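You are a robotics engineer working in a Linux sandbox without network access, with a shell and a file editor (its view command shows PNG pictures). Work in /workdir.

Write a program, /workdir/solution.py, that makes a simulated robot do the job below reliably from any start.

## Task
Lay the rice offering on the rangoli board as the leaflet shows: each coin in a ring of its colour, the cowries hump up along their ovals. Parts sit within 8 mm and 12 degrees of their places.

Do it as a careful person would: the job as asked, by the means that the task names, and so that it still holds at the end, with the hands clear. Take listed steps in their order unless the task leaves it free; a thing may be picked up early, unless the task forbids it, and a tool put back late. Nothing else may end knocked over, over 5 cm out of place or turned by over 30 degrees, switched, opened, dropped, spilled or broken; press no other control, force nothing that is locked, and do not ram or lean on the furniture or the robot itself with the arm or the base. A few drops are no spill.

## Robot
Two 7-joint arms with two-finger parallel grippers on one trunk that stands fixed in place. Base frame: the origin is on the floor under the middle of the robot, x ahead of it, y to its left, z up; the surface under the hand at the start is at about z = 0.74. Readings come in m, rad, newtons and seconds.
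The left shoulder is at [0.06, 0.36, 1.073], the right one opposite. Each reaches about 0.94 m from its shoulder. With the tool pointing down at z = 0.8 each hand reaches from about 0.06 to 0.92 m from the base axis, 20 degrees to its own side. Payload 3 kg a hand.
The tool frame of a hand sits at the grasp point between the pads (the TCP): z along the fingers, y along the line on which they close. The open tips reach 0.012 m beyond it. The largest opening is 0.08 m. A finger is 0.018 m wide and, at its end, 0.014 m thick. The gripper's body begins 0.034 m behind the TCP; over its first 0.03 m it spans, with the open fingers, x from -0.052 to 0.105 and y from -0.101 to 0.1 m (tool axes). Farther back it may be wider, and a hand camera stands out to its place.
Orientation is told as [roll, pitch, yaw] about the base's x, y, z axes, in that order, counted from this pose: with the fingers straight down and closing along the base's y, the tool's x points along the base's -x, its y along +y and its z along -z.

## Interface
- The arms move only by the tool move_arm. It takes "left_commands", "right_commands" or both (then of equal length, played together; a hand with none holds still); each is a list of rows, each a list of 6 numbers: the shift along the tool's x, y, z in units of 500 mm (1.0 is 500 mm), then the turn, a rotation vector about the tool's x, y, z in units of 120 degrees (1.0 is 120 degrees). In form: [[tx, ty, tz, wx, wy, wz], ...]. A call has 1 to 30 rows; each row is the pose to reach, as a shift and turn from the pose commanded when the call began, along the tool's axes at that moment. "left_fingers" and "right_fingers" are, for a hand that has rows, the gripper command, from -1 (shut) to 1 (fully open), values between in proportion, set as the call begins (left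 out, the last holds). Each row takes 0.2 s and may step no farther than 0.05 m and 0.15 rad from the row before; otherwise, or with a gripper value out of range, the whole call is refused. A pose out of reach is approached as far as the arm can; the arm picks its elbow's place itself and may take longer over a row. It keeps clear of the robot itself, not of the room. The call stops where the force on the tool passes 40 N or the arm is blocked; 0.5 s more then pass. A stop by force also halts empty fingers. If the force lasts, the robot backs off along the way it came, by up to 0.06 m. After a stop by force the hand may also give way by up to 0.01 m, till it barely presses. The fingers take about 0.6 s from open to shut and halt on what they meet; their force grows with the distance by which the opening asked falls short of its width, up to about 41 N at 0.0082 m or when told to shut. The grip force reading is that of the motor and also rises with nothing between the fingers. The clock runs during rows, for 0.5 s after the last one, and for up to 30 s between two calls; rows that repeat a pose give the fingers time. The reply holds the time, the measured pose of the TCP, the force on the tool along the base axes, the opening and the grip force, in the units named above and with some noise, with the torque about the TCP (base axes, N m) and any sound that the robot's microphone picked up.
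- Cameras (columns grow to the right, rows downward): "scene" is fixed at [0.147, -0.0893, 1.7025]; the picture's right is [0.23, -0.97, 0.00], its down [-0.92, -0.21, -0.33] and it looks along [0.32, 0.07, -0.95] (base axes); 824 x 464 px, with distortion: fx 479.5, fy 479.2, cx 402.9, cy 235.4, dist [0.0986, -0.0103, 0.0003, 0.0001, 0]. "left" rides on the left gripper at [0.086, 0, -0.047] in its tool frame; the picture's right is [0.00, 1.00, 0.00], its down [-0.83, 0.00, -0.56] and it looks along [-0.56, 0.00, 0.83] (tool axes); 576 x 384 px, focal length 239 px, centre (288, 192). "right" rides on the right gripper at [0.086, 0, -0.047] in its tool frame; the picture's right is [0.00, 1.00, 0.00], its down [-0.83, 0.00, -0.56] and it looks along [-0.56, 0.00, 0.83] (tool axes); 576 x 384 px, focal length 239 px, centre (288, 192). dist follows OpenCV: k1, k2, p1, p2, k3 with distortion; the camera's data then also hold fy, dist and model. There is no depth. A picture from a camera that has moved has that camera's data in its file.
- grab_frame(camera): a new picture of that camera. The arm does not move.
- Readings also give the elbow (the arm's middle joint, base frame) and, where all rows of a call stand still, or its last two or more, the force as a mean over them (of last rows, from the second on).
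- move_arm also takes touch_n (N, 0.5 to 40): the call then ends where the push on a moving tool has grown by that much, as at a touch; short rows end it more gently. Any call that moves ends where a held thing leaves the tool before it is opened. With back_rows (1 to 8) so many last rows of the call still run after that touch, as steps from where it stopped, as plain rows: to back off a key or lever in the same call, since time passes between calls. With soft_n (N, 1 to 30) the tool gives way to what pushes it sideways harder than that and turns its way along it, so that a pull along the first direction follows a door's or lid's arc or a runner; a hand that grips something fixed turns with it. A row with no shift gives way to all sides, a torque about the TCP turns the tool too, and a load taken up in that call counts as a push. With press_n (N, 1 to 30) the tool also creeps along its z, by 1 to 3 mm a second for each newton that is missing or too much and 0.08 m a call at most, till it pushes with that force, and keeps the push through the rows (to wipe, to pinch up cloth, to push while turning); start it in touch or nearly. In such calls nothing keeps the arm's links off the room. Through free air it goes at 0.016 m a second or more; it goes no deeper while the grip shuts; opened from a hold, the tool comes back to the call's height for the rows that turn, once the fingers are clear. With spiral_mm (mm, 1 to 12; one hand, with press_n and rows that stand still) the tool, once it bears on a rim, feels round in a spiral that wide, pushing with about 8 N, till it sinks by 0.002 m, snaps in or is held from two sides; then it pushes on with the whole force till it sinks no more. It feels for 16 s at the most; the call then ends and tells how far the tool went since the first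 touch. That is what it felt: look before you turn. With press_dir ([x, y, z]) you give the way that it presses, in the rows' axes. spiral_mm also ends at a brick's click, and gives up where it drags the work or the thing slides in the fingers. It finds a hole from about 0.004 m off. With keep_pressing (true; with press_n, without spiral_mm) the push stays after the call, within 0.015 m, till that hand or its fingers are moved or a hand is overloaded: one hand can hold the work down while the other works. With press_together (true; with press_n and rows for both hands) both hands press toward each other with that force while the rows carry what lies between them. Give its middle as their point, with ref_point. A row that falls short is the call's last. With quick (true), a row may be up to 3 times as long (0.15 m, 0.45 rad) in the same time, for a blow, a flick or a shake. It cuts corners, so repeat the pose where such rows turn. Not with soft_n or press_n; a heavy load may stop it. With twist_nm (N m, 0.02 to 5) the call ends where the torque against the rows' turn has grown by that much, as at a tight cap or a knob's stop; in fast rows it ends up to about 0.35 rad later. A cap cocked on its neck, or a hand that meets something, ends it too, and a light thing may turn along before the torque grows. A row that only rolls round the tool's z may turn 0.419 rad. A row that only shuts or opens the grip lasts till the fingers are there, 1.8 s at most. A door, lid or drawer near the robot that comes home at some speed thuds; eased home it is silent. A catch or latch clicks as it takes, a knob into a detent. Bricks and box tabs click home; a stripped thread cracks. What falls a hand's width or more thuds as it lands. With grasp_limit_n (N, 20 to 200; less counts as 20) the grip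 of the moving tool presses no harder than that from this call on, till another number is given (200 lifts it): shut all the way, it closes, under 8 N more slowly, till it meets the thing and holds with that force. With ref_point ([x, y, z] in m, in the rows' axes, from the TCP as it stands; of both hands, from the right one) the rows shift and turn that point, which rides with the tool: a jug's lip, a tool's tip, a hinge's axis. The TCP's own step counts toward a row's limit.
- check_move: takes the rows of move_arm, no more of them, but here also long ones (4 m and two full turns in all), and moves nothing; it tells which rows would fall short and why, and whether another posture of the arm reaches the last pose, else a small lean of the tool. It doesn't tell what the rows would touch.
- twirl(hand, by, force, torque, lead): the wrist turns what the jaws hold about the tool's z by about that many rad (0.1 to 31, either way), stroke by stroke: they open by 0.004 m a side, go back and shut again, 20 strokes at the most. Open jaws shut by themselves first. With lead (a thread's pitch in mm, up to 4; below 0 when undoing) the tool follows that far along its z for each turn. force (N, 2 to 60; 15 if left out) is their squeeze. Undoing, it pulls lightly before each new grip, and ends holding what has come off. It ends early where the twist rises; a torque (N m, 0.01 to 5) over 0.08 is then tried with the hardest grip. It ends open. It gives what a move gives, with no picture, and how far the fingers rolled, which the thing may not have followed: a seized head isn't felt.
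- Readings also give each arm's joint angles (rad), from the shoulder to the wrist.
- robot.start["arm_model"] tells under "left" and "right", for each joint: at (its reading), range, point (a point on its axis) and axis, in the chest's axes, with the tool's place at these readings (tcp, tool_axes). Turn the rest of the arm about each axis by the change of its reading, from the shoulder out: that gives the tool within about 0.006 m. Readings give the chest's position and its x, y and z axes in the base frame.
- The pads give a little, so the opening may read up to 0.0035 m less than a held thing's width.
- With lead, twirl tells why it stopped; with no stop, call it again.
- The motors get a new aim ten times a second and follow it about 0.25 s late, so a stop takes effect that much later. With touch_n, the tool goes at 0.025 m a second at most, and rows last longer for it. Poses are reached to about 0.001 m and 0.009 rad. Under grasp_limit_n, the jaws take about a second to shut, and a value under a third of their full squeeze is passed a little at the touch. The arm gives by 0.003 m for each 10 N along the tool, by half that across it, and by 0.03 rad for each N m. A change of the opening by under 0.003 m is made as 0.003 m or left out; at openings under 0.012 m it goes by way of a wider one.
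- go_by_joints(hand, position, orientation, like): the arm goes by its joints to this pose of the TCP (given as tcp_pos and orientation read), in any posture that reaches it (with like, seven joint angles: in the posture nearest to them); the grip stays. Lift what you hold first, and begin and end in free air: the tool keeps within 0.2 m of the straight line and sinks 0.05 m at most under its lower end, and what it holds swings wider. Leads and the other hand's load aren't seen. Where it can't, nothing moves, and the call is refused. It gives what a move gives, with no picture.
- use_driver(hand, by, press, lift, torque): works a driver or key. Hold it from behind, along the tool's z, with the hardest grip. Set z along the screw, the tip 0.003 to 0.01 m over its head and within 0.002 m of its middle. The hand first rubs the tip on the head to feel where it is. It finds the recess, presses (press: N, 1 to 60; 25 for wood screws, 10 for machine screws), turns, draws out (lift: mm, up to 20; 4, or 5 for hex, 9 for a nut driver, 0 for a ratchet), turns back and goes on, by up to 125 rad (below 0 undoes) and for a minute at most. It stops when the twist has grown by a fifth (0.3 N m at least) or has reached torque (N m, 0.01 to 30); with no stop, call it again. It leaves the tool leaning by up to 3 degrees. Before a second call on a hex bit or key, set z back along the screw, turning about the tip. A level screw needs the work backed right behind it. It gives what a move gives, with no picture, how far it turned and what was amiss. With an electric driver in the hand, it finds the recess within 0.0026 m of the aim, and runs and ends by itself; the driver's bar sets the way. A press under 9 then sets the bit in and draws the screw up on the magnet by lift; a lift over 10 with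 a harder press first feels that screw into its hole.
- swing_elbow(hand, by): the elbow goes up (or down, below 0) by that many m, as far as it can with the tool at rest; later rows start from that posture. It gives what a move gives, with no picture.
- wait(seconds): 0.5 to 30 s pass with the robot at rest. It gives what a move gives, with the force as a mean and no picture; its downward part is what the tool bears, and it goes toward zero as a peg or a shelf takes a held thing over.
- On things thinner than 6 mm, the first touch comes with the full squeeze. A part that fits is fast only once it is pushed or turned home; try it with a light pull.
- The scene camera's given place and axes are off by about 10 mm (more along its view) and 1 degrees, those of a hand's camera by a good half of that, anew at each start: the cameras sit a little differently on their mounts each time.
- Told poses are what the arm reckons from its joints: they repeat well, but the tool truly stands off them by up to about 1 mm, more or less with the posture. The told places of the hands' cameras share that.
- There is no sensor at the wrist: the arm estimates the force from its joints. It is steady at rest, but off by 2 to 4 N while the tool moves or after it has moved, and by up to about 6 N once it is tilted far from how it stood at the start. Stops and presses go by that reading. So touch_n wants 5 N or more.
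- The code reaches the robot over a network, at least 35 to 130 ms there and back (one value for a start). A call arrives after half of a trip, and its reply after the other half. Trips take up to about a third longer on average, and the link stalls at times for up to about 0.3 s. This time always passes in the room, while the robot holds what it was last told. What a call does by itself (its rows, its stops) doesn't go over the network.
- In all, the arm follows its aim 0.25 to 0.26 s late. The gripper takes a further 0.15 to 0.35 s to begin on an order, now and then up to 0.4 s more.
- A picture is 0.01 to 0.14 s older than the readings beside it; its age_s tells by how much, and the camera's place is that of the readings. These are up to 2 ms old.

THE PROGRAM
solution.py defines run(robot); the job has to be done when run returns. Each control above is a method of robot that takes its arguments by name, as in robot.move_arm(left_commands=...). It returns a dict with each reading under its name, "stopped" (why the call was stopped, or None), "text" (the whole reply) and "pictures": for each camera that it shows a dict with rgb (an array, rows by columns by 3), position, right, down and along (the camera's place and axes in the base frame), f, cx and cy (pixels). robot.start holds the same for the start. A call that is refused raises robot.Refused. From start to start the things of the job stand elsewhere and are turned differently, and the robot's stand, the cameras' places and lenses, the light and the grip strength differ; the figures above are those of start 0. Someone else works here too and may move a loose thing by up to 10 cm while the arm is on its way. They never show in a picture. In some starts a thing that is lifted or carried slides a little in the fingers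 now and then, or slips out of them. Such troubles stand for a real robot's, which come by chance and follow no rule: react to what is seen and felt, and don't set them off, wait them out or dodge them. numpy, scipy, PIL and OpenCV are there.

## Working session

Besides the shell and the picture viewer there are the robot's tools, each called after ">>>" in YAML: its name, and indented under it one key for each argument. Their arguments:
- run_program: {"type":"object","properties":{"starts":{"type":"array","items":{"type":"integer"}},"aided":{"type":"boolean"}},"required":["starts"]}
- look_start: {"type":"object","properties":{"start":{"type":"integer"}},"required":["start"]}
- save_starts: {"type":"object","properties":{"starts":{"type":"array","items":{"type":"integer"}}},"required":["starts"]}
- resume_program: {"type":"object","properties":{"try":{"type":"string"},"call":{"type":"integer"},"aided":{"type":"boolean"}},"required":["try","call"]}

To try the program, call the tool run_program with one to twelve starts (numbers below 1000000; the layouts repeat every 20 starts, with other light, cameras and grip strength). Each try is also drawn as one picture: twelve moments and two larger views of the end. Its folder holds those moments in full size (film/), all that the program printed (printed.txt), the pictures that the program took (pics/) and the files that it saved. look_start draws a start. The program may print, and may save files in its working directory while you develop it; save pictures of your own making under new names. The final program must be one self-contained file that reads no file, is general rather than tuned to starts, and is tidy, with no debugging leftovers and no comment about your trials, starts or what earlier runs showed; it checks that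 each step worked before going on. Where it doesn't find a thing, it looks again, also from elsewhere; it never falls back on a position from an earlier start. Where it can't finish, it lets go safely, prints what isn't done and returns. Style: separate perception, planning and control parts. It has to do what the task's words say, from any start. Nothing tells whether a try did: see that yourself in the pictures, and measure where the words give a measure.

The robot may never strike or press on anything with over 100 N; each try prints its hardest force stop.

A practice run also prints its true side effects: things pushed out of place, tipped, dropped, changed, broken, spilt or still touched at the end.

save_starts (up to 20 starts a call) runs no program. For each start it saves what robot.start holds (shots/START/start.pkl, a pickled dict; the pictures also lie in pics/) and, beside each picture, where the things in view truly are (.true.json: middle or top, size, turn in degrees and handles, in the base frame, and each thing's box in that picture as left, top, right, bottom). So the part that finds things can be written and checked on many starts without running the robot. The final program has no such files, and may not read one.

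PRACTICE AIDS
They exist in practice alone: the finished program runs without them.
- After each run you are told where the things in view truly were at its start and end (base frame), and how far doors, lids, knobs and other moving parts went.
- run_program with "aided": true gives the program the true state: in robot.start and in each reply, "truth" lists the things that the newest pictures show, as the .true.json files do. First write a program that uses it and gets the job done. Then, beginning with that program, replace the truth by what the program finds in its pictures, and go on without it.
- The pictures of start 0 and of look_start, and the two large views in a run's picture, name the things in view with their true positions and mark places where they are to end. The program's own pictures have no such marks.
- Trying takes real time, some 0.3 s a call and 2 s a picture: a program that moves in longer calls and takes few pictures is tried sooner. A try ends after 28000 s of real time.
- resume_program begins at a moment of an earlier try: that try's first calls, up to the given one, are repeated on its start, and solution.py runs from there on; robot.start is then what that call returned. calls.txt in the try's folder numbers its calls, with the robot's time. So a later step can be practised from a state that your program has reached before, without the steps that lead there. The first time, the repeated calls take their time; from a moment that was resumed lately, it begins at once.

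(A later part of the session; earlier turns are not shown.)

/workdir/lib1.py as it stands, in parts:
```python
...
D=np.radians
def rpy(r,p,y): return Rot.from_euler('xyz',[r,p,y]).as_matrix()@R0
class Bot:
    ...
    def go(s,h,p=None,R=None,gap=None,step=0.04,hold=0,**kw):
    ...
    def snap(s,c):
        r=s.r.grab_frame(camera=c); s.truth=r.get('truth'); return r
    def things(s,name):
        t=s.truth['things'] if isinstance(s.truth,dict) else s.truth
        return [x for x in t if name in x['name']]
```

>>> run_program:
  starts: [2]
  aided: true

```text
start 2: the program ran to its end; ended at 241 s after 151 calls; force stops 0; side effects: offer flower broken; offer flower broken; picture: runs/005_start2/film.png
truly, at the start (base frame, m): painted rangoli board middle [0.509, 0.001, 0.75], turned -89.0 degrees; large gold coin middle [0.377, 0.268, 0.755], turned -91.0 degrees; large gold coin middle [0.481, 0.266, 0.755], turned -91.0 degrees; large silver coin middle [0.533, 0.266, 0.755], turned -91.0 degrees; large silver coin middle [0.429, 0.267, 0.755], turned -91.0 degrees; large money cowrie middle [0.376, 0.197, 0.753], turned -91.0 degrees; large money cowrie middle [0.428, 0.195, 0.753], turned 89.0 degrees; large money cowrie middle [0.48, 0.195, 0.753], turned -91.0 degrees; large money cowrie middle [0.531, 0.193, 0.753], turned 89.0 degrees; double jasmine blossom middle [0.396, -0.256, 0.753], turned -103.0 degrees; double jasmine blossom middle [0.385, -0.303, 0.753], turned -103.0 degrees; oblong brass stool middle [0.54, -0.284, 0.76], turned -103.0 degrees; narrow betel leaf middle [0.469, -0.267, 0.754], turned -103.0 degrees; heaped rice cup middle [0.408, -0.204, 0.759], turned -103.0 degrees; leaf and flower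 tray middle [0.473, -0.268, 0.748], turned -103.0 degrees; rice offering leaflet middle [0.755, -0.034, 0.873], turned -90.0 degrees
truly, at the end (base frame, m): painted rangoli board middle [0.509, 0.001, 0.75], turned -89.0 degrees; large gold coin middle [0.601, 0.096, 0.761], turned -89.0 degrees; large gold coin middle [0.413, 0.093, 0.761], turned -89.0 degrees; large silver coin middle [0.417, -0.094, 0.761], turned -89.0 degrees; large silver coin middle [0.603, -0.091, 0.761], turned -89.0 degrees; large money cowrie middle [0.512, -0.098, 0.769], turned -2.0 degrees; large money cowrie middle [0.444, 0.22, 0.753], turned 87.0 degrees; large money cowrie middle [0.41, -0.002, 0.769], turned -89.0 degrees; large money cowrie middle [0.609, 0.003, 0.769], turned 91.0 degrees; double jasmine blossom middle [0.51, -0.037, 0.799], turned -89.0 degrees; double jasmine blossom middle [0.508, 0.039, 0.799], turned -89.0 degrees; oblong brass stool middle [0.509, 0.001, 0.775], turned -89.0 degrees; narrow betel leaf middle [0.508, 0.001, 0.787], turned -90.0 degrees; heaped rice cup middle [0.509, 0.002, 0.806], turned -89.0 degrees; rice offering leaflet middle [0.755, -0.034, 0.873], turned -90.0 degrees; coin and shell tray middle [0.454, 0.231, 0.747], turned -91.0 degrees
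, -1.1] gap 0.0392 17.7  194.6
r [0.509 0.001 0.821] err [-0.8  0.2 -0.1] 0.4 F [-0.1, 0.5, 0.5] gap 0.0392 18.4  195.8
r [0.509 0.001 0.815] err [-0.4  0.3  0.1] 0.4 F [-0.2, 0.5, -0.3] gap 0.0392 17.7  197.2
r [0.509 0.001 0.815] err [-0.4  0.3 -0.1] 0.3 F [-0.3, 0.5, 0.0] gap 0.0491 0.0  198.3
r [0.509 0.001 0.89 ] err [-0.4  0.2 -0.4] 0.3 F [-1.3, 0.4, -1.7] gap 0.0491 0.0  199.9
  put [0.509 0.001 0.75 ] [([0.509, 0.002, 0.806], -89.0, 0, [0.792, 0.821])]
== blossom
r [ 0.385 -0.303  0.86 ] err [-0.2  0.3 -0.7] 0.2 F [-0.1, 1.0, -0.3] gap 0.0443 0.1  202.8
r [ 0.385 -0.303  0.759] err [ 0.1  0.3 -0.1] 0.2 F [-0.4, 0.8, -0.2] gap 0.0443 0.1  204.8
r [ 0.385 -0.303  0.759] err [ 0.   0.2 -0. ] 0.2 F [-0.4, 0.8, -0.3] gap 0.0112 14.3  207.6
r [ 0.385 -0.303  0.86 ] err [-0.5  0.1 -0.3] 0.3 F [-1.2, 0.5, -1.3] gap 0.009 18.0  209.6
  held [([0.384, -0.303, 0.854], -103.0, 0, [0.846, 0.862])]
r [0.508 0.039 0.86 ] err [-0.4  0.3 -0.4] 0.1 F [-1.2, -1.7, -1.3] gap 0.009 18.9  213.4
r [0.508 0.039 0.814] err [-0.4  0.2  0.5] 0.3 F [-1.2, 1.4, 0.9] gap 0.009 18.0  214.8
r [0.508 0.039 0.808] err [-0.6  0.3  0.1] 0.2 F [-0.7, 1.3, 0.7] gap 0.009 18.0  216.2
r [0.508 0.039 0.808] err [-0.7  0.2  0. ] 0.2 F [-0.7, 1.3, 0.6] gap 0.0191 0.0  217.2
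r [0.508 0.039 0.89 ] err [-0.3  0.1 -0.2] 0.3 F [0.1, 0.2, -2.1] gap 0.0191 0.1  218.9
  put [0.5083 0.039  0.75  ] [([0.508, 0.039, 0.799], -89.0, 0, [0.792, 0.807])]
== blossom
r [ 0.396 -0.256  0.86 ] err [-0.5  0.5 -0.3] 0.3 F [0.6, 1.8, 0.5] gap 0.0439 0.0  221.8
r [ 0.396 -0.256  0.759] err [-0.4  0.5  0.1] 0.2 F [-0.6, 1.0, 1.4] gap 0.0439 0.0  223.8
r [ 0.396 -0.256  0.759] err [-0.5  0.3 -0.1] 0.2 F [-0.5, 0.8, 0.8] gap 0.0097 15.1  226.8
r [ 0.396 -0.256  0.86 ] err [-0.5  0.5 -0.5] 0.2 F [-1.3, -0.7, -1.5] gap 0.009 16.9  228.8
  held [([0.395, -0.256, 0.855], -103.0, 0, [0.847, 0.862])]
r [ 0.51  -0.037  0.86 ] err [-0.3  0.2  0. ] 0.2 F [-1.4, -0.4, -0.2] gap 0.009 17.6  231.6
r [ 0.51  -0.037  0.814] err [-0.3  0.4 -0.1] 0.2 F [-0.7, 1.1, -0.5] gap 0.009 17.6  233.0
r [ 0.51  -0.037  0.808] err [-0.4  0.3 -0.6] 0.2 F [-0.1, 0.4, 1.0] gap 0.009 17.7  234.4
r [ 0.51  -0.037  0.808] err [-0.3  0.3 -0.6] 0.2 F [-0.2, 0.5, 1.0] gap 0.0191 0.0  235.4
r [ 0.51  -0.037  0.89 ] err [-0.3  0.6  0.1] 0.2 F [-0.5, 0.3, -1.9] gap 0.0191 0.0  237.2
  put [ 0.5097 -0.037   0.75  ] [([0.51, -0.037, 0.799], -89.0, 0, [0.792, 0.807])]
r [0.509 0.001 0.93 ] err [-0.2  1.   0.2] 0.2 F [-1.9, -0.4, -0.3] gap 0.0799 0.0  241.0
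```

```bash
cd /workdir; sed -n 2,200p runs/005_start2/printed.txt | awk '/^==/{n=0} {n++} (/^==|held|put/ || n==4 || n==5 || n==8 || n==9 || NR<14)' | cut -c1-170 | head -100
```

```text
r [ 0.42 -0.45  1.  ] err [-0.3  0.2 -0.1] 0.2 F [0.1, 0.6, 0.4] gap 0.0799 0.1  2.6
l [0.459 0.001 0.8  ] err [-0.1 -0.2  0.3] 0.1 F [1.5, -1.9, -0.2] gap 0.0322 0.1  5.4
l [0.459 0.001 0.778] err [-0.1 -0.5  0.6] 0.2 F [1.2, -2.1, -2.1] gap 0.0322 0.0  6.1
l [0.459 0.001 0.765] err [-0.5 -0.2  7.4] 0.1 F [-0.2, -1.3, -1.0] gap 0.0322 0.1 stopped in row 9 (left hand): the force on the tool changed by as much as was asked; th
clock: 8.7
left_tcp_pos: [0.4585, 0.0008, 0.7724]
left_orientation: [0.0, 0.0, 0.002]
left_contact_force: [-0.2, -1.3, -1.0]
left_moment: [0.12, -0.01, 0.05]
left_finger_gap: 0.0322
left_grip_force: 0
l [0.459 0.001 0.83 ] err [ 0.3  0.2 -0.2] 0.2 F [-0.4, -1.3, -3.6] gap 0.0322 0.0  9.7
== gold
l [0.377 0.268 0.764] err [ 1.3  0.5 -0.4] 0.3 F [0.6, -0.4, 0.9] gap 0.0308 18.4  15.6
l [0.377 0.268 0.83 ] err [ 0.1  0.4 -0.6] 0.3 F [2.3, -1.0, -3.0] gap 0.0308 18.3  17.2
  held [([0.375, 0.269, 0.821], -91.0, 0, [0.819, 0.822])]
l [0.601 0.096 0.778] err [ 0.7 -0.1 -0.2] 0.2 F [2.1, -0.9, -1.9] gap 0.0308 18.2  21.9
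l [0.601 0.096 0.772] err [1.2 0.2 0.2] 0.1 F [-0.3, -0.3, -1.8] gap 0.0308 17.5  23.3
  put [0.601  0.0962 0.75  ] [([0.601, 0.096, 0.761], -89.0, 0, [0.76, 0.763])]
== gold
l [0.481 0.266 0.766] err [ 1.1  0.2 -0.6] 0.3 F [1.0, 0.0, -2.4] gap 0.0308 17.9  32.1
l [0.481 0.266 0.83 ] err [ 0.9 -0.1  0.2] 0.4 F [0.8, -1.9, -3.0] gap 0.0308 17.7  33.6
  held [([0.481, 0.266, 0.821], -91.0, 0, [0.819, 0.822])]
l [0.414 0.093 0.778] err [ 0.5  0.7 -0.4] 0.3 F [0.3, -2.3, -1.5] gap 0.0308 17.9  37.6
l [0.414 0.093 0.772] err [0.5 0.3 0. ] 0.4 F [0.5, -1.3, -1.4] gap 0.0308 17.7  39.0
  put [0.4138 0.093  0.75  ] [([0.413, 0.094, 0.761], -89.0, 0, [0.76, 0.763])]
== silver
l [0.429 0.267 0.764] err [ 0.9  0.1 -0.3] 0.2 F [0.1, -1.0, -1.5] gap 0.0308 17.9  47.2
l [0.429 0.267 0.83 ] err [0.8 0.1 0.2] 0.2 F [1.4, 0.1, -1.5] gap 0.0308 17.4  48.8
  held [([0.429, 0.267, 0.822], -91.0, 0, [0.821, 0.824])]
l [ 0.604 -0.091  0.778] err [ 0.1 -0.4  0.2] 0.3 F [2.4, -0.2, 0.5] gap 0.0308 17.6  54.4
l [ 0.604 -0.091  0.772] err [-0.  -0.5 -0.1] 0.2 F [0.2, -1.4, -1.2] gap 0.0308 17.3  55.8
  put [ 0.6042 -0.091   0.75  ] [([0.603, -0.091, 0.761], -89.0, 0, [0.76, 0.763])]
== silver
l [0.533 0.266 0.766] err [ 0.6  0.3 -0.4] 0.1 F [0.4, 0.6, -0.5] gap 0.0308 17.9  65.2
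l [0.533 0.266 0.83 ] err [ 0.7  0.8 -0.4] 0.2 F [1.3, -1.5, -2.5] gap 0.0308 17.9  66.8
  held [([0.533, 0.267, 0.819], -91.0, 0, [0.817, 0.82])]
l [ 0.417 -0.094  0.778] err [0.4 0.2 0. ] 0.0 F [0.9, -0.6, 0.2] gap 0.0308 17.8  72.2
l [ 0.417 -0.094  0.772] err [ 0.4 -0.1 -0.3] 0.1 F [0.4, -0.1, -3.1] gap 0.0308 18.2  73.6
  put [ 0.417  -0.0942  0.75  ] [([0.417, -0.094, 0.761], -89.0, 0, [0.76, 0.763])]
== cowrie
l [0.531 0.193 0.759] err [ 0.4 -0.1 -0. ] 0.2 F [0.7, 1.4, -1.5] gap 0.0304 18.0  82.8
l [0.531 0.193 0.83 ] err [0.7 0.2 0. ] 0.2 F [-0.2, -0.2, -4.7] gap 0.0304 18.3  84.4
  held [([0.532, 0.193, 0.825], 89.0, 0, [0.816, 0.833])]
l [0.608 0.003 0.78 ] err [ 0.5 -0.1 -0.6] 0.4 F [0.8, 0.6, -0.9] gap 0.0304 18.1  88.4
l [0.608 0.003 0.774] err [ 0.3 -0.2  0.3] 0.4 F [2.8, 0.1, 0.0] gap 0.0304 17.9  89.8
  put [0.6085 0.0027 0.75  ] [([0.609, 0.003, 0.769], 91.0, 0, [0.76, 0.777])]
== cowrie
l [0.376 0.197 0.759] err [0.7 0.6 0.1] 0.2 F [0.0, -0.5, -2.2] gap 0.0211 17.6  99.4
l [0.376 0.197 0.83 ] err [ 0.6  0.8 -0.1] 0.2 F [1.6, -0.8, -1.8] gap 0.0211 17.4  101.0
  held [([0.376, 0.196, 0.825], -92.0, 0, [0.816, 0.833])]
l [ 0.511 -0.098  0.78 ] err [0.2 0.4 0.1] 0.2 F [-1.2, 0.7, -0.5] gap 0.0203 16.9  106.0
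l [ 0.511 -0.098  0.774] err [ 0.3 -0.1  3.6] 0.4 F [-1.3, 0.2, 1.8] gap 0.0194 18.3 stopped in row 4 (left hand): the force on the tool changed by as much as was asked; 
  put [ 0.5107 -0.0985  0.75  ] [([0.512, -0.098, 0.769], -2.0, 0, [0.76, 0.777])]
== cowrie
l [0.428 0.195 0.759] err [-0.5  0.3  0.1] 0.3 F [0.5, -1.0, 0.3] gap 0.0 1.0  118.0
l [0.428 0.195 0.83 ] err [-0.4  0.   0.2] 0.4 F [0.7, -1.8, -2.1] gap 0.0 2.0  119.6
  held [([0.444, 0.22, 0.753], 86.0, 0, [0.745, 0.762])]
l [0.507 0.1   0.78 ] err [-1.1 -0.1 -0.8] 0.3 F [1.7, -1.6, -0.8] gap 0.0 1.8  124.7
l [0.507 0.1   0.774] err [-0.2  0.  -1. ] 0.3 F [1.9, -1.0, -1.6] gap 0.0 2.0  126.0
  put [0.5073 0.1005 0.75  ] []
== cowrie
l [0.48  0.195 0.759] err [-1.5  0.8 -0.4] 0.2 F [1.9, 0.9, -1.2] gap 0.0211 18.4  135.8
l [0.48  0.195 0.83 ] err [-1.1  0.  -0.3] 0.1 F [-1.2, -1.6, -3.0] gap 0.0211 17.7  137.4
  held [([0.479, 0.194, 0.825], -91.0, 0, [0.816, 0.833])]
l [ 0.41  -0.001  0.78 ] err [-0.7  0.6 -0.8] 0.4 F [0.1, -1.0, -2.1] gap 0.0211 17.5  141.5
l [ 0.41  -0.001  0.774] err [ 0.2 -0.1 -0.6] 0.4 F [0.9, 0.8, 1.0] gap 0.0211 18.3  142.8
  put [ 4.095e-01 -7.000e-04  7.500e-01] [([0.41, -0.002, 0.769], -89.0, 0, [0.76, 0.777])]
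== stool
r [ 0.54  -0.284  0.774] err [-0.8  0.6 -0.4] 0.1 F [-1.3, 0.5, -0.3] gap 0.0558 18.7  156.4
r [ 0.54  -0.284  0.85 ] err [-0.5  0.3  0. ] 0.1 F [0.0, 0.4, -2.3] gap 0.0558 19.1  158.0
  held [([0.539, -0.284, 0.837], -103.0, 0, [0.822, 0.852])]
r [0.509 0.001 0.796] err [-0.4  0.7 -0.1] 0.2 F [-0.2, -0.1, 0.1] gap 0.0558 18.5  162.6
r [0.509 0.001 0.79 ] err [-0.5  0.5 -0.7] 0.2 F [-1.0, 0.2, -0.5] gap 0.0558 18.7  164.0
  put [0.509 0.001 0.75 ] [([0.509, 0.001, 0.775], -89.0, 0, [0.76, 0.79])]
== betel
r [ 0.473 -0.248  0.76 ] err [-0.3 -0.1 -0.4] 0.3 F [-0.2, 0.3, 1.1] gap 0.0583 17.4  172.6
r [ 0.473 -0.248  0.85 ] err [-0.3 -0.2 -0.3] 0.2 F [-0.6, 0.3, -0.7] gap 0.0574 18.4  174.9
  held [([0.469, -0.262, 0.844], -104.0, 0, [0.84, 0.849])]
r [0.509 0.015 0.804] err [ 0.3  0.6 -0.4] 0.1 F [-0.8, 0.4, 1.0] gap 0.0574 18.3  179.2
r [0.509 0.015 0.798] err [-0.   0.5  0. ] 0.3 F [-0.4, 0.1, 1.9] gap 0.0574 18.1  180.5
  put [ 0.5091 -0.0046  0.75  ] [([0.508, 0.001, 0.787], -90.0, 0, [0.783, 0.792])]
== cup
r [ 0.408 -0.204  0.766] err [-0.1  0.  -0.1] 0.1 F [-1.4, 1.0, 1.0] gap 0.0392 17.7  189.9
r [ 0.408 -0.204  0.86 ] err [-0.2 -0.1 -0.6] 0.2 F [-1.2, -0.5, -1.8] gap 0.0392 17.4  191.9
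  held [([0.408, -0.204, 0.853], -103.0, 0, [0.838, 0.867])]
r [0.509 0.001 0.821] err [-0.8  0.2 -0.1] 0.4 F [-0.1, 0.5, 0.5] gap 0.0392 18.4  195.8
r [0.509 0.001 0.815] err [-0.4  0.3  0.1] 0.4 F [-0.2, 0.5, -0.3] gap 0.0392 17.7  197.2
  put [0.509 0.001 0.75 ] [([0.509, 0.002, 0.806], -89.0, 0, [0.792, 0.821])]
== blossom
r [ 0.385 -0.303  0.759] err [ 0.   0.2 -0. ] 0.2 F [-0.4, 0.8, -0.3] gap 0.0112 14.3  207.6
r [ 0.385 -0.303  0.86 ] err [-0.5  0.1 -0.3] 0.3 F [-1.2, 0.5, -1.3] gap 0.009 18.0  209.6
  held [([0.384, -0.303, 0.854], -103.0, 0, [0.846, 0.862])]
r [0.508 0.039 0.814] err [-0.4  0.2  0.5] 0.3 F [-1.2, 1.4, 0.9] gap 0.009 18.0  214.8
r [0.508 0.039 0.808] err [-0.6  0.3  0.1] 0.2 F [-0.7, 1.3, 0.7] gap 0.009 18.0  216.2
  put [0.5083 0.039  0.75  ] [([0.508, 0.039, 0.799], -89.0, 0, [0.792, 0.807])]
== blossom
r [ 0.396 -0.256  0.759] err [-0.5  0.3 -0.1] 0.2 F [-0.5, 0.8, 0.8] gap 0.0097 15.1  226.8
r [ 0.396 -0.256  0.86 ] err [-0.5  0.5 -0.5] 0.2 F [-1.3, -0.7, -1.5] gap 0.009 16.9  228.8
  held [([0.395, -0.256, 0.855], -103.0, 0, [0.847, 0.862])]
```

View /workdir/runs/005_start2/film.png

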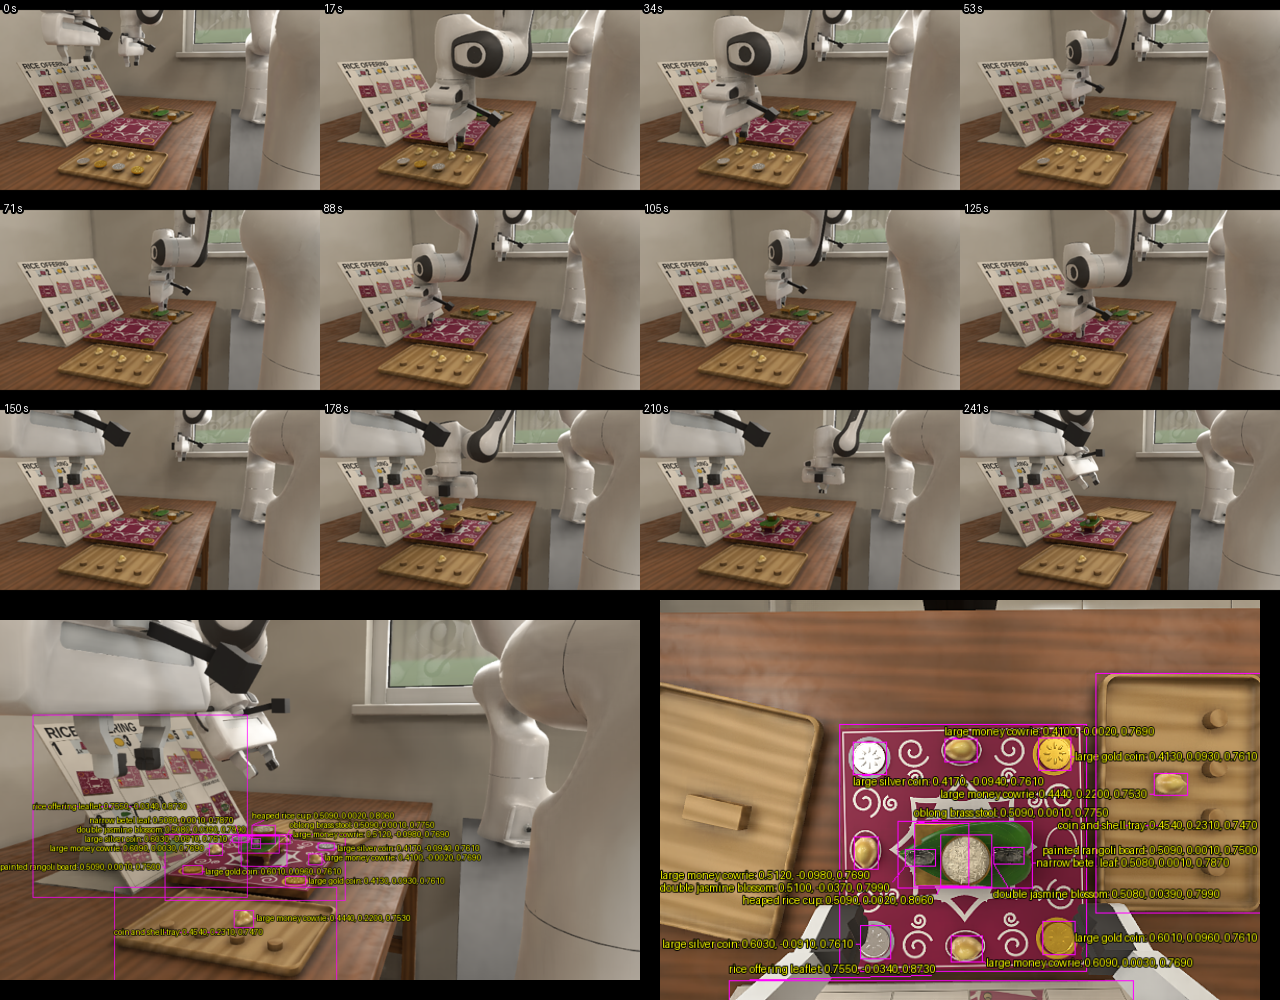

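```bash
cd /workdir
cat lib1.py > solution.py; cat >> solution.py <<'EOF'
def run(robot):
    b=Bot(robot); h='right'
    k={0.5979:(0.024,0.022),0.5562:(0.020,0.020),0.5178:(0.018,0.018),0.5546:(0.016,0.016),0.563:(0.025,0.023)}[b.last['right_tcp_pos'][0]]
    T=sorted(b.things('blossom'),key=lambda t:t['centre'][0]); b.v=False
    for t,g in zip(T,k):
        c=np.array(t['centre']); ty=D(t['yaw']%180-90)
        b.go(h,[c[0],c[1],0.83],rpy(0,0,ty+D(90)),gap=0.04)
        b.snap(h); t=min(b.things('blossom'),key=lambda x:np.linalg.norm(x['centre']-c)); c=np.array(t['centre'])
        b.go(h,[c[0],c[1],0.7585],step=0.02)
        o=[]
        for gg in (0.030,g):
            r=b.go(h,gap=gg,grasp_limit_n=20,hold=2); o.append((r[h+'_finger_gap'],r[h+'_grip_force']))
        r=b.go(h,[c[0],c[1],0.80],step=0.02); o.append((r[h+'_finger_gap'],r[h+'_grip_force']))
        r=b.go(h,[c[0],c[1]+0.1,0.80],step=0.04); r=b.go(h,[c[0],c[1],0.80],step=0.04); o.append((r[h+'_finger_gap'],r[h+'_grip_force']))
        b.snap(h); t=min(b.things('blossom'),key=lambda x:np.linalg.norm(x['centre']-c)); print(g,o,c,t['centre'],t['size'],t['tilt'])
        b.go(h,[c[0],c[1],0.759],step=0.02)
        b.go(h,gap=0.04); b.go(h,[c[0],c[1],0.80],step=0.02); b.snap(h)
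        t=min(b.things('blossom'),key=lambda x:np.linalg.norm(x['centre']-c)); print('   ',t['centre'],t['size'],t['tilt'])
EOF
```

```text
(no output)
```

>>> run_program:
  starts: [2,0,1,3,4]
  aided: true

```text
start 2: the program ran to its end; ended at 29 s after 26 calls; force stops 0; side effects: none; picture: runs/006_start2/film.png
truly, at the start (base frame, m): painted rangoli board middle [0.509, 0.001, 0.75], turned -89.0 degrees; large gold coin middle [0.377, 0.268, 0.755], turned -91.0 degrees; large gold coin middle [0.481, 0.266, 0.755], turned -91.0 degrees; large silver coin middle [0.533, 0.266, 0.755], turned -91.0 degrees; large silver coin middle [0.429, 0.267, 0.755], turned -91.0 degrees; large money cowrie middle [0.376, 0.197, 0.753], turned -91.0 degrees; large money cowrie middle [0.428, 0.195, 0.753], turned 89.0 degrees; large money cowrie middle [0.48, 0.195, 0.753], turned -91.0 degrees; large money cowrie middle [0.531, 0.193, 0.753], turned 89.0 degrees; double jasmine blossom middle [0.396, -0.256, 0.753], turned -103.0 degrees; double jasmine blossom middle [0.385, -0.303, 0.753], turned -103.0 degrees; oblong brass stool middle [0.54, -0.284, 0.76], turned -103.0 degrees; narrow betel leaf middle [0.469, -0.267, 0.754], turned -103.0 degrees; heaped rice cup middle [0.408, -0.204, 0.759], turned -103.0 degrees; leaf and flower tray middle [0.473, -0.268, 0.748], turned -103.0 degrees; rice offering leaflet middle [0.755, -0.034, 0.873], turned -90.0 degrees
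truly, at the end (base frame, m): painted rangoli board middle [0.509, 0.001, 0.75], turned -89.0 degrees; large gold coin middle [0.377, 0.268, 0.755], turned -91.0 degrees; large gold coin middle [0.481, 0.266, 0.755], turned -91.0 degrees; large silver coin middle [0.533, 0.266, 0.755], turned -91.0 degrees; large silver coin middle [0.429, 0.267, 0.755], turned -91.0 degrees; large money cowrie middle [0.376, 0.197, 0.753], turned -91.0 degrees; large money cowrie middle [0.428, 0.195, 0.753], turned 89.0 degrees; large money cowrie middle [0.48, 0.195, 0.753], turned -91.0 degrees; large money cowrie middle [0.531, 0.193, 0.753], turned 89.0 degrees; double jasmine blossom middle [0.396, -0.256, 0.753], turned -103.0 degrees; double jasmine blossom middle [0.385, -0.303, 0.753], turned -103.0 degrees; oblong brass stool middle [0.54, -0.284, 0.76], turned -103.0 degrees; narrow betel leaf middle [0.469, -0.267, 0.754], turned -103.0 degrees; heaped rice cup middle [0.408, -0.204, 0.759], turned -103.0 degrees; leaf and flower tray middle [0.473, -0.268, 0.748], turned -103.0 degrees; coin and shell tray middle [0.454, 0.231, 0.747], turned -91.0 degrees
0.024 [(0.0301, 0.0), (0.023, 2.2), (0.023, 2.2), (0.023, 2.1)] [ 0.385 -0.303  0.753] [0.385, -0.304, 0.794] [0.027, 0.026, 0.016] 0
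    [0.385, -0.303, 0.753] [0.027, 0.026, 0.016] 0
0.022 [(0.0301, 0.1), (0.0223, 2.9), (0.0223, 1.8), (0.0223, 2.3)] [ 0.396 -0.256  0.753] [0.396, -0.257, 0.794] [0.027, 0.026, 0.016] 0
    [0.396, -0.256, 0.753] [0.027, 0.026, 0.016] 0

start 0: the program ran to its end; ended at 32 s after 26 calls; force stops 0; side effects: offer flower broken; picture: runs/006_start0/film.png
truly, at the start (base frame, m): painted rangoli board middle [0.559, -0.031, 0.75], turned -90.0 degrees; large gold coin middle [0.451, 0.263, 0.755], turned -91.0 degrees; large gold coin middle [0.555, 0.261, 0.755], turned -91.0 degrees; large silver coin middle [0.607, 0.26, 0.755], turned -91.0 degrees; large silver coin middle [0.503, 0.262, 0.755], turned -91.0 degrees; large money cowrie middle [0.45, 0.192, 0.753], turned -91.0 degrees; large money cowrie middle [0.502, 0.19, 0.753], turned 89.0 degrees; large money cowrie middle [0.554, 0.189, 0.753], turned -91.0 degrees; large money cowrie middle [0.606, 0.187, 0.753], turned 89.0 degrees; double jasmine blossom middle [0.43, -0.302, 0.753], turned -87.0 degrees; double jasmine blossom middle [0.432, -0.35, 0.753], turned -87.0 degrees; oblong brass stool middle [0.575, -0.289, 0.76], turned -87.0 degrees; narrow betel leaf middle [0.503, -0.292, 0.754], turned -87.0 degrees; heaped rice cup middle [0.427, -0.248, 0.759], turned -87.0 degrees; leaf and flower tray middle [0.508, -0.292, 0.748], turned -87.0 degrees; coin and shell tray middle [0.528, 0.226, 0.747], turned -91.0 degrees
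truly, at the end (base frame, m): painted rangoli board middle [0.559, -0.031, 0.75], turned -90.0 degrees; large gold coin middle [0.451, 0.263, 0.755], turned -91.0 degrees; large gold coin middle [0.555, 0.261, 0.755], turned -91.0 degrees; large silver coin middle [0.607, 0.26, 0.755], turned -91.0 degrees; large silver coin middle [0.503, 0.262, 0.755], turned -91.0 degrees; large money cowrie middle [0.45, 0.192, 0.753], turned -91.0 degrees; large money cowrie middle [0.502, 0.19, 0.753], turned 89.0 degrees; large money cowrie middle [0.554, 0.189, 0.753], turned -91.0 degrees; large money cowrie middle [0.606, 0.187, 0.753], turned 89.0 degrees; double jasmine blossom middle [0.43, -0.302, 0.753], turned -87.0 degrees; double jasmine blossom middle [0.432, -0.35, 0.753], turned -87.0 degrees; oblong brass stool middle [0.575, -0.289, 0.76], turned -87.0 degrees; narrow betel leaf middle [0.503, -0.292, 0.754], turned -87.0 degrees; heaped rice cup middle [0.427, -0.248, 0.759], turned -87.0 degrees; leaf and flower tray middle [0.508, -0.292, 0.748], turned -87.0 degrees; coin and shell tray middle [0.528, 0.226, 0.747], turned -91.0 degrees
0.02 [(0.0299, 0.1), (0.0131, 11.0), (0.0206, 0.0), (0.0206, 0.0)] [ 0.43  -0.302  0.753] [0.43, -0.302, 0.753] [0.027, 0.026, 0.016] 0
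    [0.43, -0.302, 0.753] [0.027, 0.026, 0.016] 0
0.02 [(0.0289, 0.1), (0.0211, 4.1), (0.0211, 3.6), (0.0211, 3.9)] [ 0.432 -0.35   0.753] [0.433, -0.35, 0.795] [0.027, 0.026, 0.016] 0
    [0.432, -0.35, 0.753] [0.027, 0.026, 0.016] 0

start 1: the program ran to its end; ended at 30 s after 26 calls; force stops 0; side effects: offer flower broken; offer flower broken; picture: runs/006_start1/film.png
truly, at the start (base frame, m): painted rangoli board middle [0.541, -0.025, 0.75], turned -100.0 degrees; large gold coin middle [0.453, 0.268, 0.755], turned -90.0 degrees; large gold coin middle [0.557, 0.268, 0.755], turned -90.0 degrees; large silver coin middle [0.609, 0.269, 0.755], turned -90.0 degrees; large silver coin middle [0.505, 0.268, 0.755], turned -90.0 degrees; large money cowrie middle [0.454, 0.196, 0.753], turned -90.0 degrees; large money cowrie middle [0.506, 0.196, 0.753], turned 90.0 degrees; large money cowrie middle [0.558, 0.197, 0.753], turned -90.0 degrees; large money cowrie middle [0.61, 0.196, 0.753], turned 90.0 degrees; double jasmine blossom middle [0.417, -0.306, 0.753], turned -90.0 degrees; double jasmine blossom middle [0.417, -0.354, 0.753], turned -90.0 degrees; oblong brass stool middle [0.563, -0.299, 0.76], turned -90.0 degrees; narrow betel leaf middle [0.491, -0.299, 0.754], turned -90.0 degrees; heaped rice cup middle [0.416, -0.252, 0.759], turned -90.0 degrees; coin and shell tray middle [0.532, 0.232, 0.747], turned -90.0 degrees; leaf and flower tray middle [0.495, -0.3, 0.748], turned -90.0 degrees
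truly, at the end (base frame, m): painted rangoli board middle [0.541, -0.025, 0.75], turned -100.0 degrees; large gold coin middle [0.453, 0.268, 0.755], turned -90.0 degrees; large gold coin middle [0.557, 0.268, 0.755], turned -90.0 degrees; large silver coin middle [0.609, 0.269, 0.755], turned -90.0 degrees; large silver coin middle [0.505, 0.268, 0.755], turned -90.0 degrees; large money cowrie middle [0.454, 0.196, 0.753], turned -90.0 degrees; large money cowrie middle [0.506, 0.196, 0.753], turned 90.0 degrees; large money cowrie middle [0.558, 0.197, 0.753], turned -90.0 degrees; large money cowrie middle [0.61, 0.196, 0.753], turned 90.0 degrees; double jasmine blossom middle [0.417, -0.305, 0.753], turned -91.0 degrees; double jasmine blossom middle [0.417, -0.354, 0.753], turned -88.0 degrees; oblong brass stool middle [0.563, -0.299, 0.76], turned -90.0 degrees; narrow betel leaf middle [0.491, -0.299, 0.754], turned -90.0 degrees; heaped rice cup middle [0.416, -0.252, 0.759], turned -90.0 degrees; leaf and flower tray middle [0.495, -0.3, 0.748], turned -90.0 degrees; coin and shell tray middle [0.532, 0.232, 0.747], turned -90.0 degrees
0.018 [(0.03, 0.0), (0.0126, 13.7), (0.0181, 0.1), (0.0181, 0.1)] [ 0.417 -0.306  0.753] [0.417, -0.305, 0.753] [0.027, 0.026, 0.016] 0
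    [0.417, -0.305, 0.753] [0.027, 0.026, 0.016] 0
0.018 [(0.03, 0.1), (0.0183, 5.6), (0.0183, 5.6), (0.0183, 5.5)] [ 0.417 -0.354  0.753] [0.418, -0.354, 0.794] [0.027, 0.026, 0.016] 1
    [0.417, -0.354, 0.753] [0.027, 0.026, 0.016] 0

start 3: the program ran to its end; ended at 31 s after 26 calls; force stops 1, the hardest at 41 N; side effects: offer flower broken; offer flower broken; picture: runs/006_start3/film.png
truly, at the start (base frame, m): painted rangoli board middle [0.502, 0.069, 0.75], turned -95.0 degrees; large gold coin middle [0.387, 0.366, 0.755], turned -90.0 degrees; large gold coin middle [0.491, 0.366, 0.755], turned -90.0 degrees; large silver coin middle [0.543, 0.366, 0.755], turned -90.0 degrees; large silver coin middle [0.439, 0.366, 0.755], turned -90.0 degrees; large money cowrie middle [0.387, 0.295, 0.753], turned -90.0 degrees; large money cowrie middle [0.439, 0.294, 0.753], turned 90.0 degrees; large money cowrie middle [0.491, 0.295, 0.753], turned -90.0 degrees; large money cowrie middle [0.543, 0.294, 0.753], turned 90.0 degrees; double jasmine blossom middle [0.378, -0.187, 0.753], turned -95.0 degrees; double jasmine blossom middle [0.373, -0.234, 0.753], turned -95.0 degrees; oblong brass stool middle [0.524, -0.195, 0.76], turned -95.0 degrees; narrow betel leaf middle [0.452, -0.188, 0.754], turned -95.0 degrees; heaped rice cup middle [0.383, -0.133, 0.759], turned -95.0 degrees; coin and shell tray middle [0.465, 0.33, 0.747], turned -90.0 degrees; leaf and flower tray middle [0.456, -0.188, 0.748], turned -95.0 degrees
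truly, at the end (base frame, m): painted rangoli board middle [0.502, 0.069, 0.75], turned -95.0 degrees; large gold coin middle [0.387, 0.366, 0.755], turned -90.0 degrees; large gold coin middle [0.491, 0.366, 0.755], turned -90.0 degrees; large silver coin middle [0.543, 0.366, 0.755], turned -90.0 degrees; large silver coin middle [0.439, 0.366, 0.755], turned -90.0 degrees; large money cowrie middle [0.387, 0.295, 0.753], turned -90.0 degrees; large money cowrie middle [0.439, 0.294, 0.753], turned 90.0 degrees; large money cowrie middle [0.491, 0.295, 0.753], turned -90.0 degrees; large money cowrie middle [0.543, 0.294, 0.753], turned 90.0 degrees; double jasmine blossom middle [0.397, -0.185, 0.751], turned -96.0 degrees; double jasmine blossom middle [0.373, -0.235, 0.753], turned -95.0 degrees; oblong brass stool middle [0.524, -0.195, 0.76], turned -95.0 degrees; narrow betel leaf middle [0.452, -0.188, 0.754], turned -95.0 degrees; heaped rice cup middle [0.383, -0.133, 0.759], turned -95.0 degrees; leaf and flower tray middle [0.456, -0.188, 0.748], turned -95.0 degrees; coin and shell tray middle [0.465, 0.33, 0.747], turned -90.0 degrees
0.016 [(0.0299, 0.1), (0.0168, 10.4), (0.0157, 0.0), (0.0157, 0.0)] [ 0.373 -0.234  0.753] [0.373, -0.235, 0.753] [0.027, 0.026, 0.016] 0
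    [0.373, -0.235, 0.753] [0.027, 0.026, 0.016] 0
0.016 [(0.0319, 0.0), (0.0165, 6.3), (0.009, 26.6), (0.0159, 0.0)] [ 0.378 -0.185  0.753] [0.39, -0.184, 0.751] [0.027, 0.026, 0.016] 90
    [0.397, -0.185, 0.751] [0.027, 0.026, 0.016] 90

start 4: the program ran to its end; ended at 32 s after 26 calls; force stops 0; side effects: none; picture: runs/006_start4/film.png
truly, at the start (base frame, m): painted rangoli board middle [0.536, 0.019, 0.75], turned -86.0 degrees; large gold coin middle [0.412, 0.312, 0.755], turned -90.0 degrees; large gold coin middle [0.516, 0.312, 0.755], turned -90.0 degrees; large silver coin middle [0.568, 0.312, 0.755], turned -90.0 degrees; large silver coin middle [0.464, 0.312, 0.755], turned -90.0 degrees; large money cowrie middle [0.412, 0.241, 0.753], turned -90.0 degrees; large money cowrie middle [0.464, 0.24, 0.753], turned 90.0 degrees; large money cowrie middle [0.516, 0.24, 0.753], turned -90.0 degrees; large money cowrie middle [0.568, 0.239, 0.753], turned 90.0 degrees; double jasmine blossom middle [0.458, -0.27, 0.753], turned -85.0 degrees; double jasmine blossom middle [0.462, -0.318, 0.753], turned -85.0 degrees; oblong brass stool middle [0.603, -0.251, 0.76], turned -85.0 degrees; narrow betel leaf middle [0.531, -0.258, 0.754], turned -85.0 degrees; heaped rice cup middle [0.453, -0.216, 0.759], turned -85.0 degrees; leaf and flower tray middle [0.535, -0.257, 0.748], turned -85.0 degrees; coin and shell tray middle [0.49, 0.276, 0.747], turned -90.0 degrees
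truly, at the end (base frame, m): painted rangoli board middle [0.536, 0.019, 0.75], turned -86.0 degrees; large gold coin middle [0.412, 0.312, 0.755], turned -90.0 degrees; large gold coin middle [0.516, 0.312, 0.755], turned -90.0 degrees; large silver coin middle [0.568, 0.312, 0.755], turned -90.0 degrees; large silver coin middle [0.464, 0.312, 0.755], turned -90.0 degrees; large money cowrie middle [0.412, 0.241, 0.753], turned -90.0 degrees; large money cowrie middle [0.464, 0.24, 0.753], turned 90.0 degrees; large money cowrie middle [0.516, 0.24, 0.753], turned -90.0 degrees; large money cowrie middle [0.568, 0.239, 0.753], turned 90.0 degrees; double jasmine blossom middle [0.458, -0.27, 0.753], turned -85.0 degrees; double jasmine blossom middle [0.462, -0.318, 0.753], turned -85.0 degrees; oblong brass stool middle [0.603, -0.251, 0.76], turned -85.0 degrees; narrow betel leaf middle [0.531, -0.258, 0.754], turned -85.0 degrees; heaped rice cup middle [0.453, -0.216, 0.759], turned -85.0 degrees; leaf and flower tray middle [0.535, -0.257, 0.748], turned -85.0 degrees; coin and shell tray middle [0.49, 0.276, 0.747], turned -90.0 degrees
0.025 [(0.0304, 0.1), (0.0264, 0.0), (0.0264, 0.0), (0.0264, 0.0)] [ 0.458 -0.27   0.753] [0.458, -0.27, 0.753] [0.027, 0.026, 0.016] 0
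    [0.458, -0.27, 0.753] [0.027, 0.026, 0.016] 0
0.023 [(0.0294, 0.1), (0.0223, 3.0), (0.0223, 3.4), (0.0223, 3.2)] [ 0.462 -0.318  0.753] [0.462, -0.319, 0.795] [0.027, 0.026, 0.016] 0
    [0.462, -0.318, 0.753] [0.027, 0.026, 0.016] 0
```

```bash
cd /workdir
cat lib1.py > solution.py; cat >> solution.py <<'EOF'
def run(robot):
    b=Bot(robot); h='right'; b.v=False
    for lim in (200,20):
      for pre in (0.040,0.030,0.027):
        o=[]
        for i in range(14):
            b.go(h,gap=0.045,grasp_limit_n=lim)
            b.go(h,gap=pre,hold=2)
            r=b.go(h,gap=0.0235,hold=4); o.append(round(r[h+'_finger_gap']*1000,1))
        print(lim,pre,o)
    o=[]
    for g in (30,27,26,25,24,23,22,21,20,19,18,19,20,21,22,23,24):
        r=b.go(h,gap=g/1000,hold=4); o.append((g,round(r[h+'_finger_gap']*1000,1)))
    print(o)
EOF
```

```text
(no output)
```

>>> run_program:
  starts: [4]

```text
start 4: the program ran to its end; ended at 446 s after 269 calls; force stops 0; side effects: none; picture: runs/007_start4/film.png
truly, at the start (base frame, m): painted rangoli board middle [0.536, 0.019, 0.75], turned -86.0 degrees; large gold coin middle [0.412, 0.312, 0.755], turned -90.0 degrees; large gold coin middle [0.516, 0.312, 0.755], turned -90.0 degrees; large silver coin middle [0.568, 0.312, 0.755], turned -90.0 degrees; large silver coin middle [0.464, 0.312, 0.755], turned -90.0 degrees; large money cowrie middle [0.412, 0.241, 0.753], turned -90.0 degrees; large money cowrie middle [0.464, 0.24, 0.753], turned 90.0 degrees; large money cowrie middle [0.516, 0.24, 0.753], turned -90.0 degrees; large money cowrie middle [0.568, 0.239, 0.753], turned 90.0 degrees; double jasmine blossom middle [0.458, -0.27, 0.753], turned -85.0 degrees; double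 jasmine blossom middle [0.462, -0.318, 0.753], turned -85.0 degrees; oblong brass stool middle [0.603, -0.251, 0.76], turned -85.0 degrees; narrow betel leaf middle [0.531, -0.258, 0.754], turned -85.0 degrees; heaped rice cup middle [0.453, -0.216, 0.759], turned -85.0 degrees; leaf and flower tray middle [0.535, -0.257, 0.748], turned -85.0 degrees; coin and shell tray middle [0.49, 0.276, 0.747], turned -90.0 degrees
truly, at the end (base frame, m): painted rangoli board middle [0.536, 0.019, 0.75], turned -86.0 degrees; large gold coin middle [0.412, 0.312, 0.755], turned -90.0 degrees; large gold coin middle [0.516, 0.312, 0.755], turned -90.0 degrees; large silver coin middle [0.568, 0.312, 0.755], turned -90.0 degrees; large silver coin middle [0.464, 0.312, 0.755], turned -90.0 degrees; large money cowrie middle [0.412, 0.241, 0.753], turned -90.0 degrees; large money cowrie middle [0.464, 0.24, 0.753], turned 90.0 degrees; large money cowrie middle [0.516, 0.24, 0.753], turned -90.0 degrees; large money cowrie middle [0.568, 0.239, 0.753], turned 90.0 degrees; double jasmine blossom middle [0.458, -0.27, 0.753], turned -85.0 degrees; double jasmine blossom middle [0.462, -0.318, 0.753], turned -85.0 degrees; oblong brass stool middle [0.603, -0.251, 0.76], turned -85.0 degrees; narrow betel leaf middle [0.531, -0.258, 0.754], turned -85.0 degrees; heaped rice cup middle [0.453, -0.216, 0.759], turned -85.0 degrees; leaf and flower tray middle [0.535, -0.257, 0.748], turned -85.0 degrees; coin and shell tray middle [0.49, 0.276, 0.747], turned -90.0 degrees
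200 0.04 [24.0, 24.0, 24.0, 24.0, 24.0, 24.0, 24.0, 24.0, 24.0, 24.0, 24.0, 24.0, 24.0, 24.0]
200 0.03 [24.0, 24.0, 24.0, 24.0, 24.0, 24.0, 24.0, 24.0, 24.0, 24.0, 24.0, 24.0, 24.0, 24.0]
200 0.027 [24.0, 24.0, 24.0, 24.0, 24.0, 24.0, 24.0, 24.0, 24.0, 24.0, 24.0, 24.0, 24.0, 24.0]
20 0.04 [24.0, 24.9, 23.8, 24.8, 23.8, 22.9, 23.1, 23.1, 23.1, 23.1, 23.1, 23.1, 23.1, 23.1]
20 0.03 [23.2, 23.6, 22.6, 23.6, 23.8, 22.9, 22.9, 23.1, 23.1, 23.2, 23.1, 23.1, 23.1, 23.1]
20 0.027 [23.1, 23.1, 23.1, 22.9, 22.9, 22.9, 22.9, 23.6, 23.6, 23.6, 23.6, 23.6, 23.6, 23.6]
[(30, 29.5), (27, 26.6), (26, 26.6), (25, 26.6), (24, 23.6), (23, 23.6), (22, 23.6), (21, 20.6), (20, 20.6), (19, 20.6), (18, 17.5), (19, 17.5), (20, 20.6), (21, 20.6), (22, 20.6), (23, 23.6), (24, 23.6)]
```

```bash
cd /workdir
cat lib1.py > solution.py; cat >> solution.py <<'EOF'
def run(robot):
    b=Bot(robot); h='right'; b.v=False
    o=[]
    for g in (25,24.5,24,23.5,23,22.5,22,21.5):
        b.go(h,gap=0.034); r=b.go(h,gap=g/1000,hold=2); o.append((g,round(r[h+'_finger_gap']*1000,1)))
    print(o)
    T=sorted(b.things('blossom'),key=lambda t:t['centre'][0])
    for t,gs in zip(T,((24,23.5,23),(23,22.5,22.5))):
      c=np.array(t['centre']); ty=D(t['yaw']%180-90)
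      for k,g in enumerate(gs):
        b.go(h,[c[0],c[1],0.82],rpy(0,0,ty+D(90+(0,15,-15)[k])),gap=0.04)
        b.snap(h); t=min(b.things('blossom'),key=lambda x:np.linalg.norm(x['centre']-c)); c=np.array(t['centre'])
        b.go(h,[c[0],c[1],0.7585],step=0.02,touch_n=6)
        o=[]
        for gg in (0.030,g/1000):
            r=b.go(h,gap=gg,hold=2)
        o.append((r[h+'_finger_gap'],r[h+'_grip_force']))
        r=b.go(h,[c[0],c[1],0.79],step=0.02); o.append((r[h+'_finger_gap'],r[h+'_grip_force'],r['stopped']))
        r=b.go(h,[c[0],c[1],0.7595],step=0.02,touch_n=6); o.append((r[h+'_finger_gap'],r[h+'_grip_force'],r['stopped']))
        b.go(h,gap=0.04)
        print(g,o,c,t['tilt'])
      b.go(h,[c[0],c[1],0.82])
EOF
```

```text
(no output)
```

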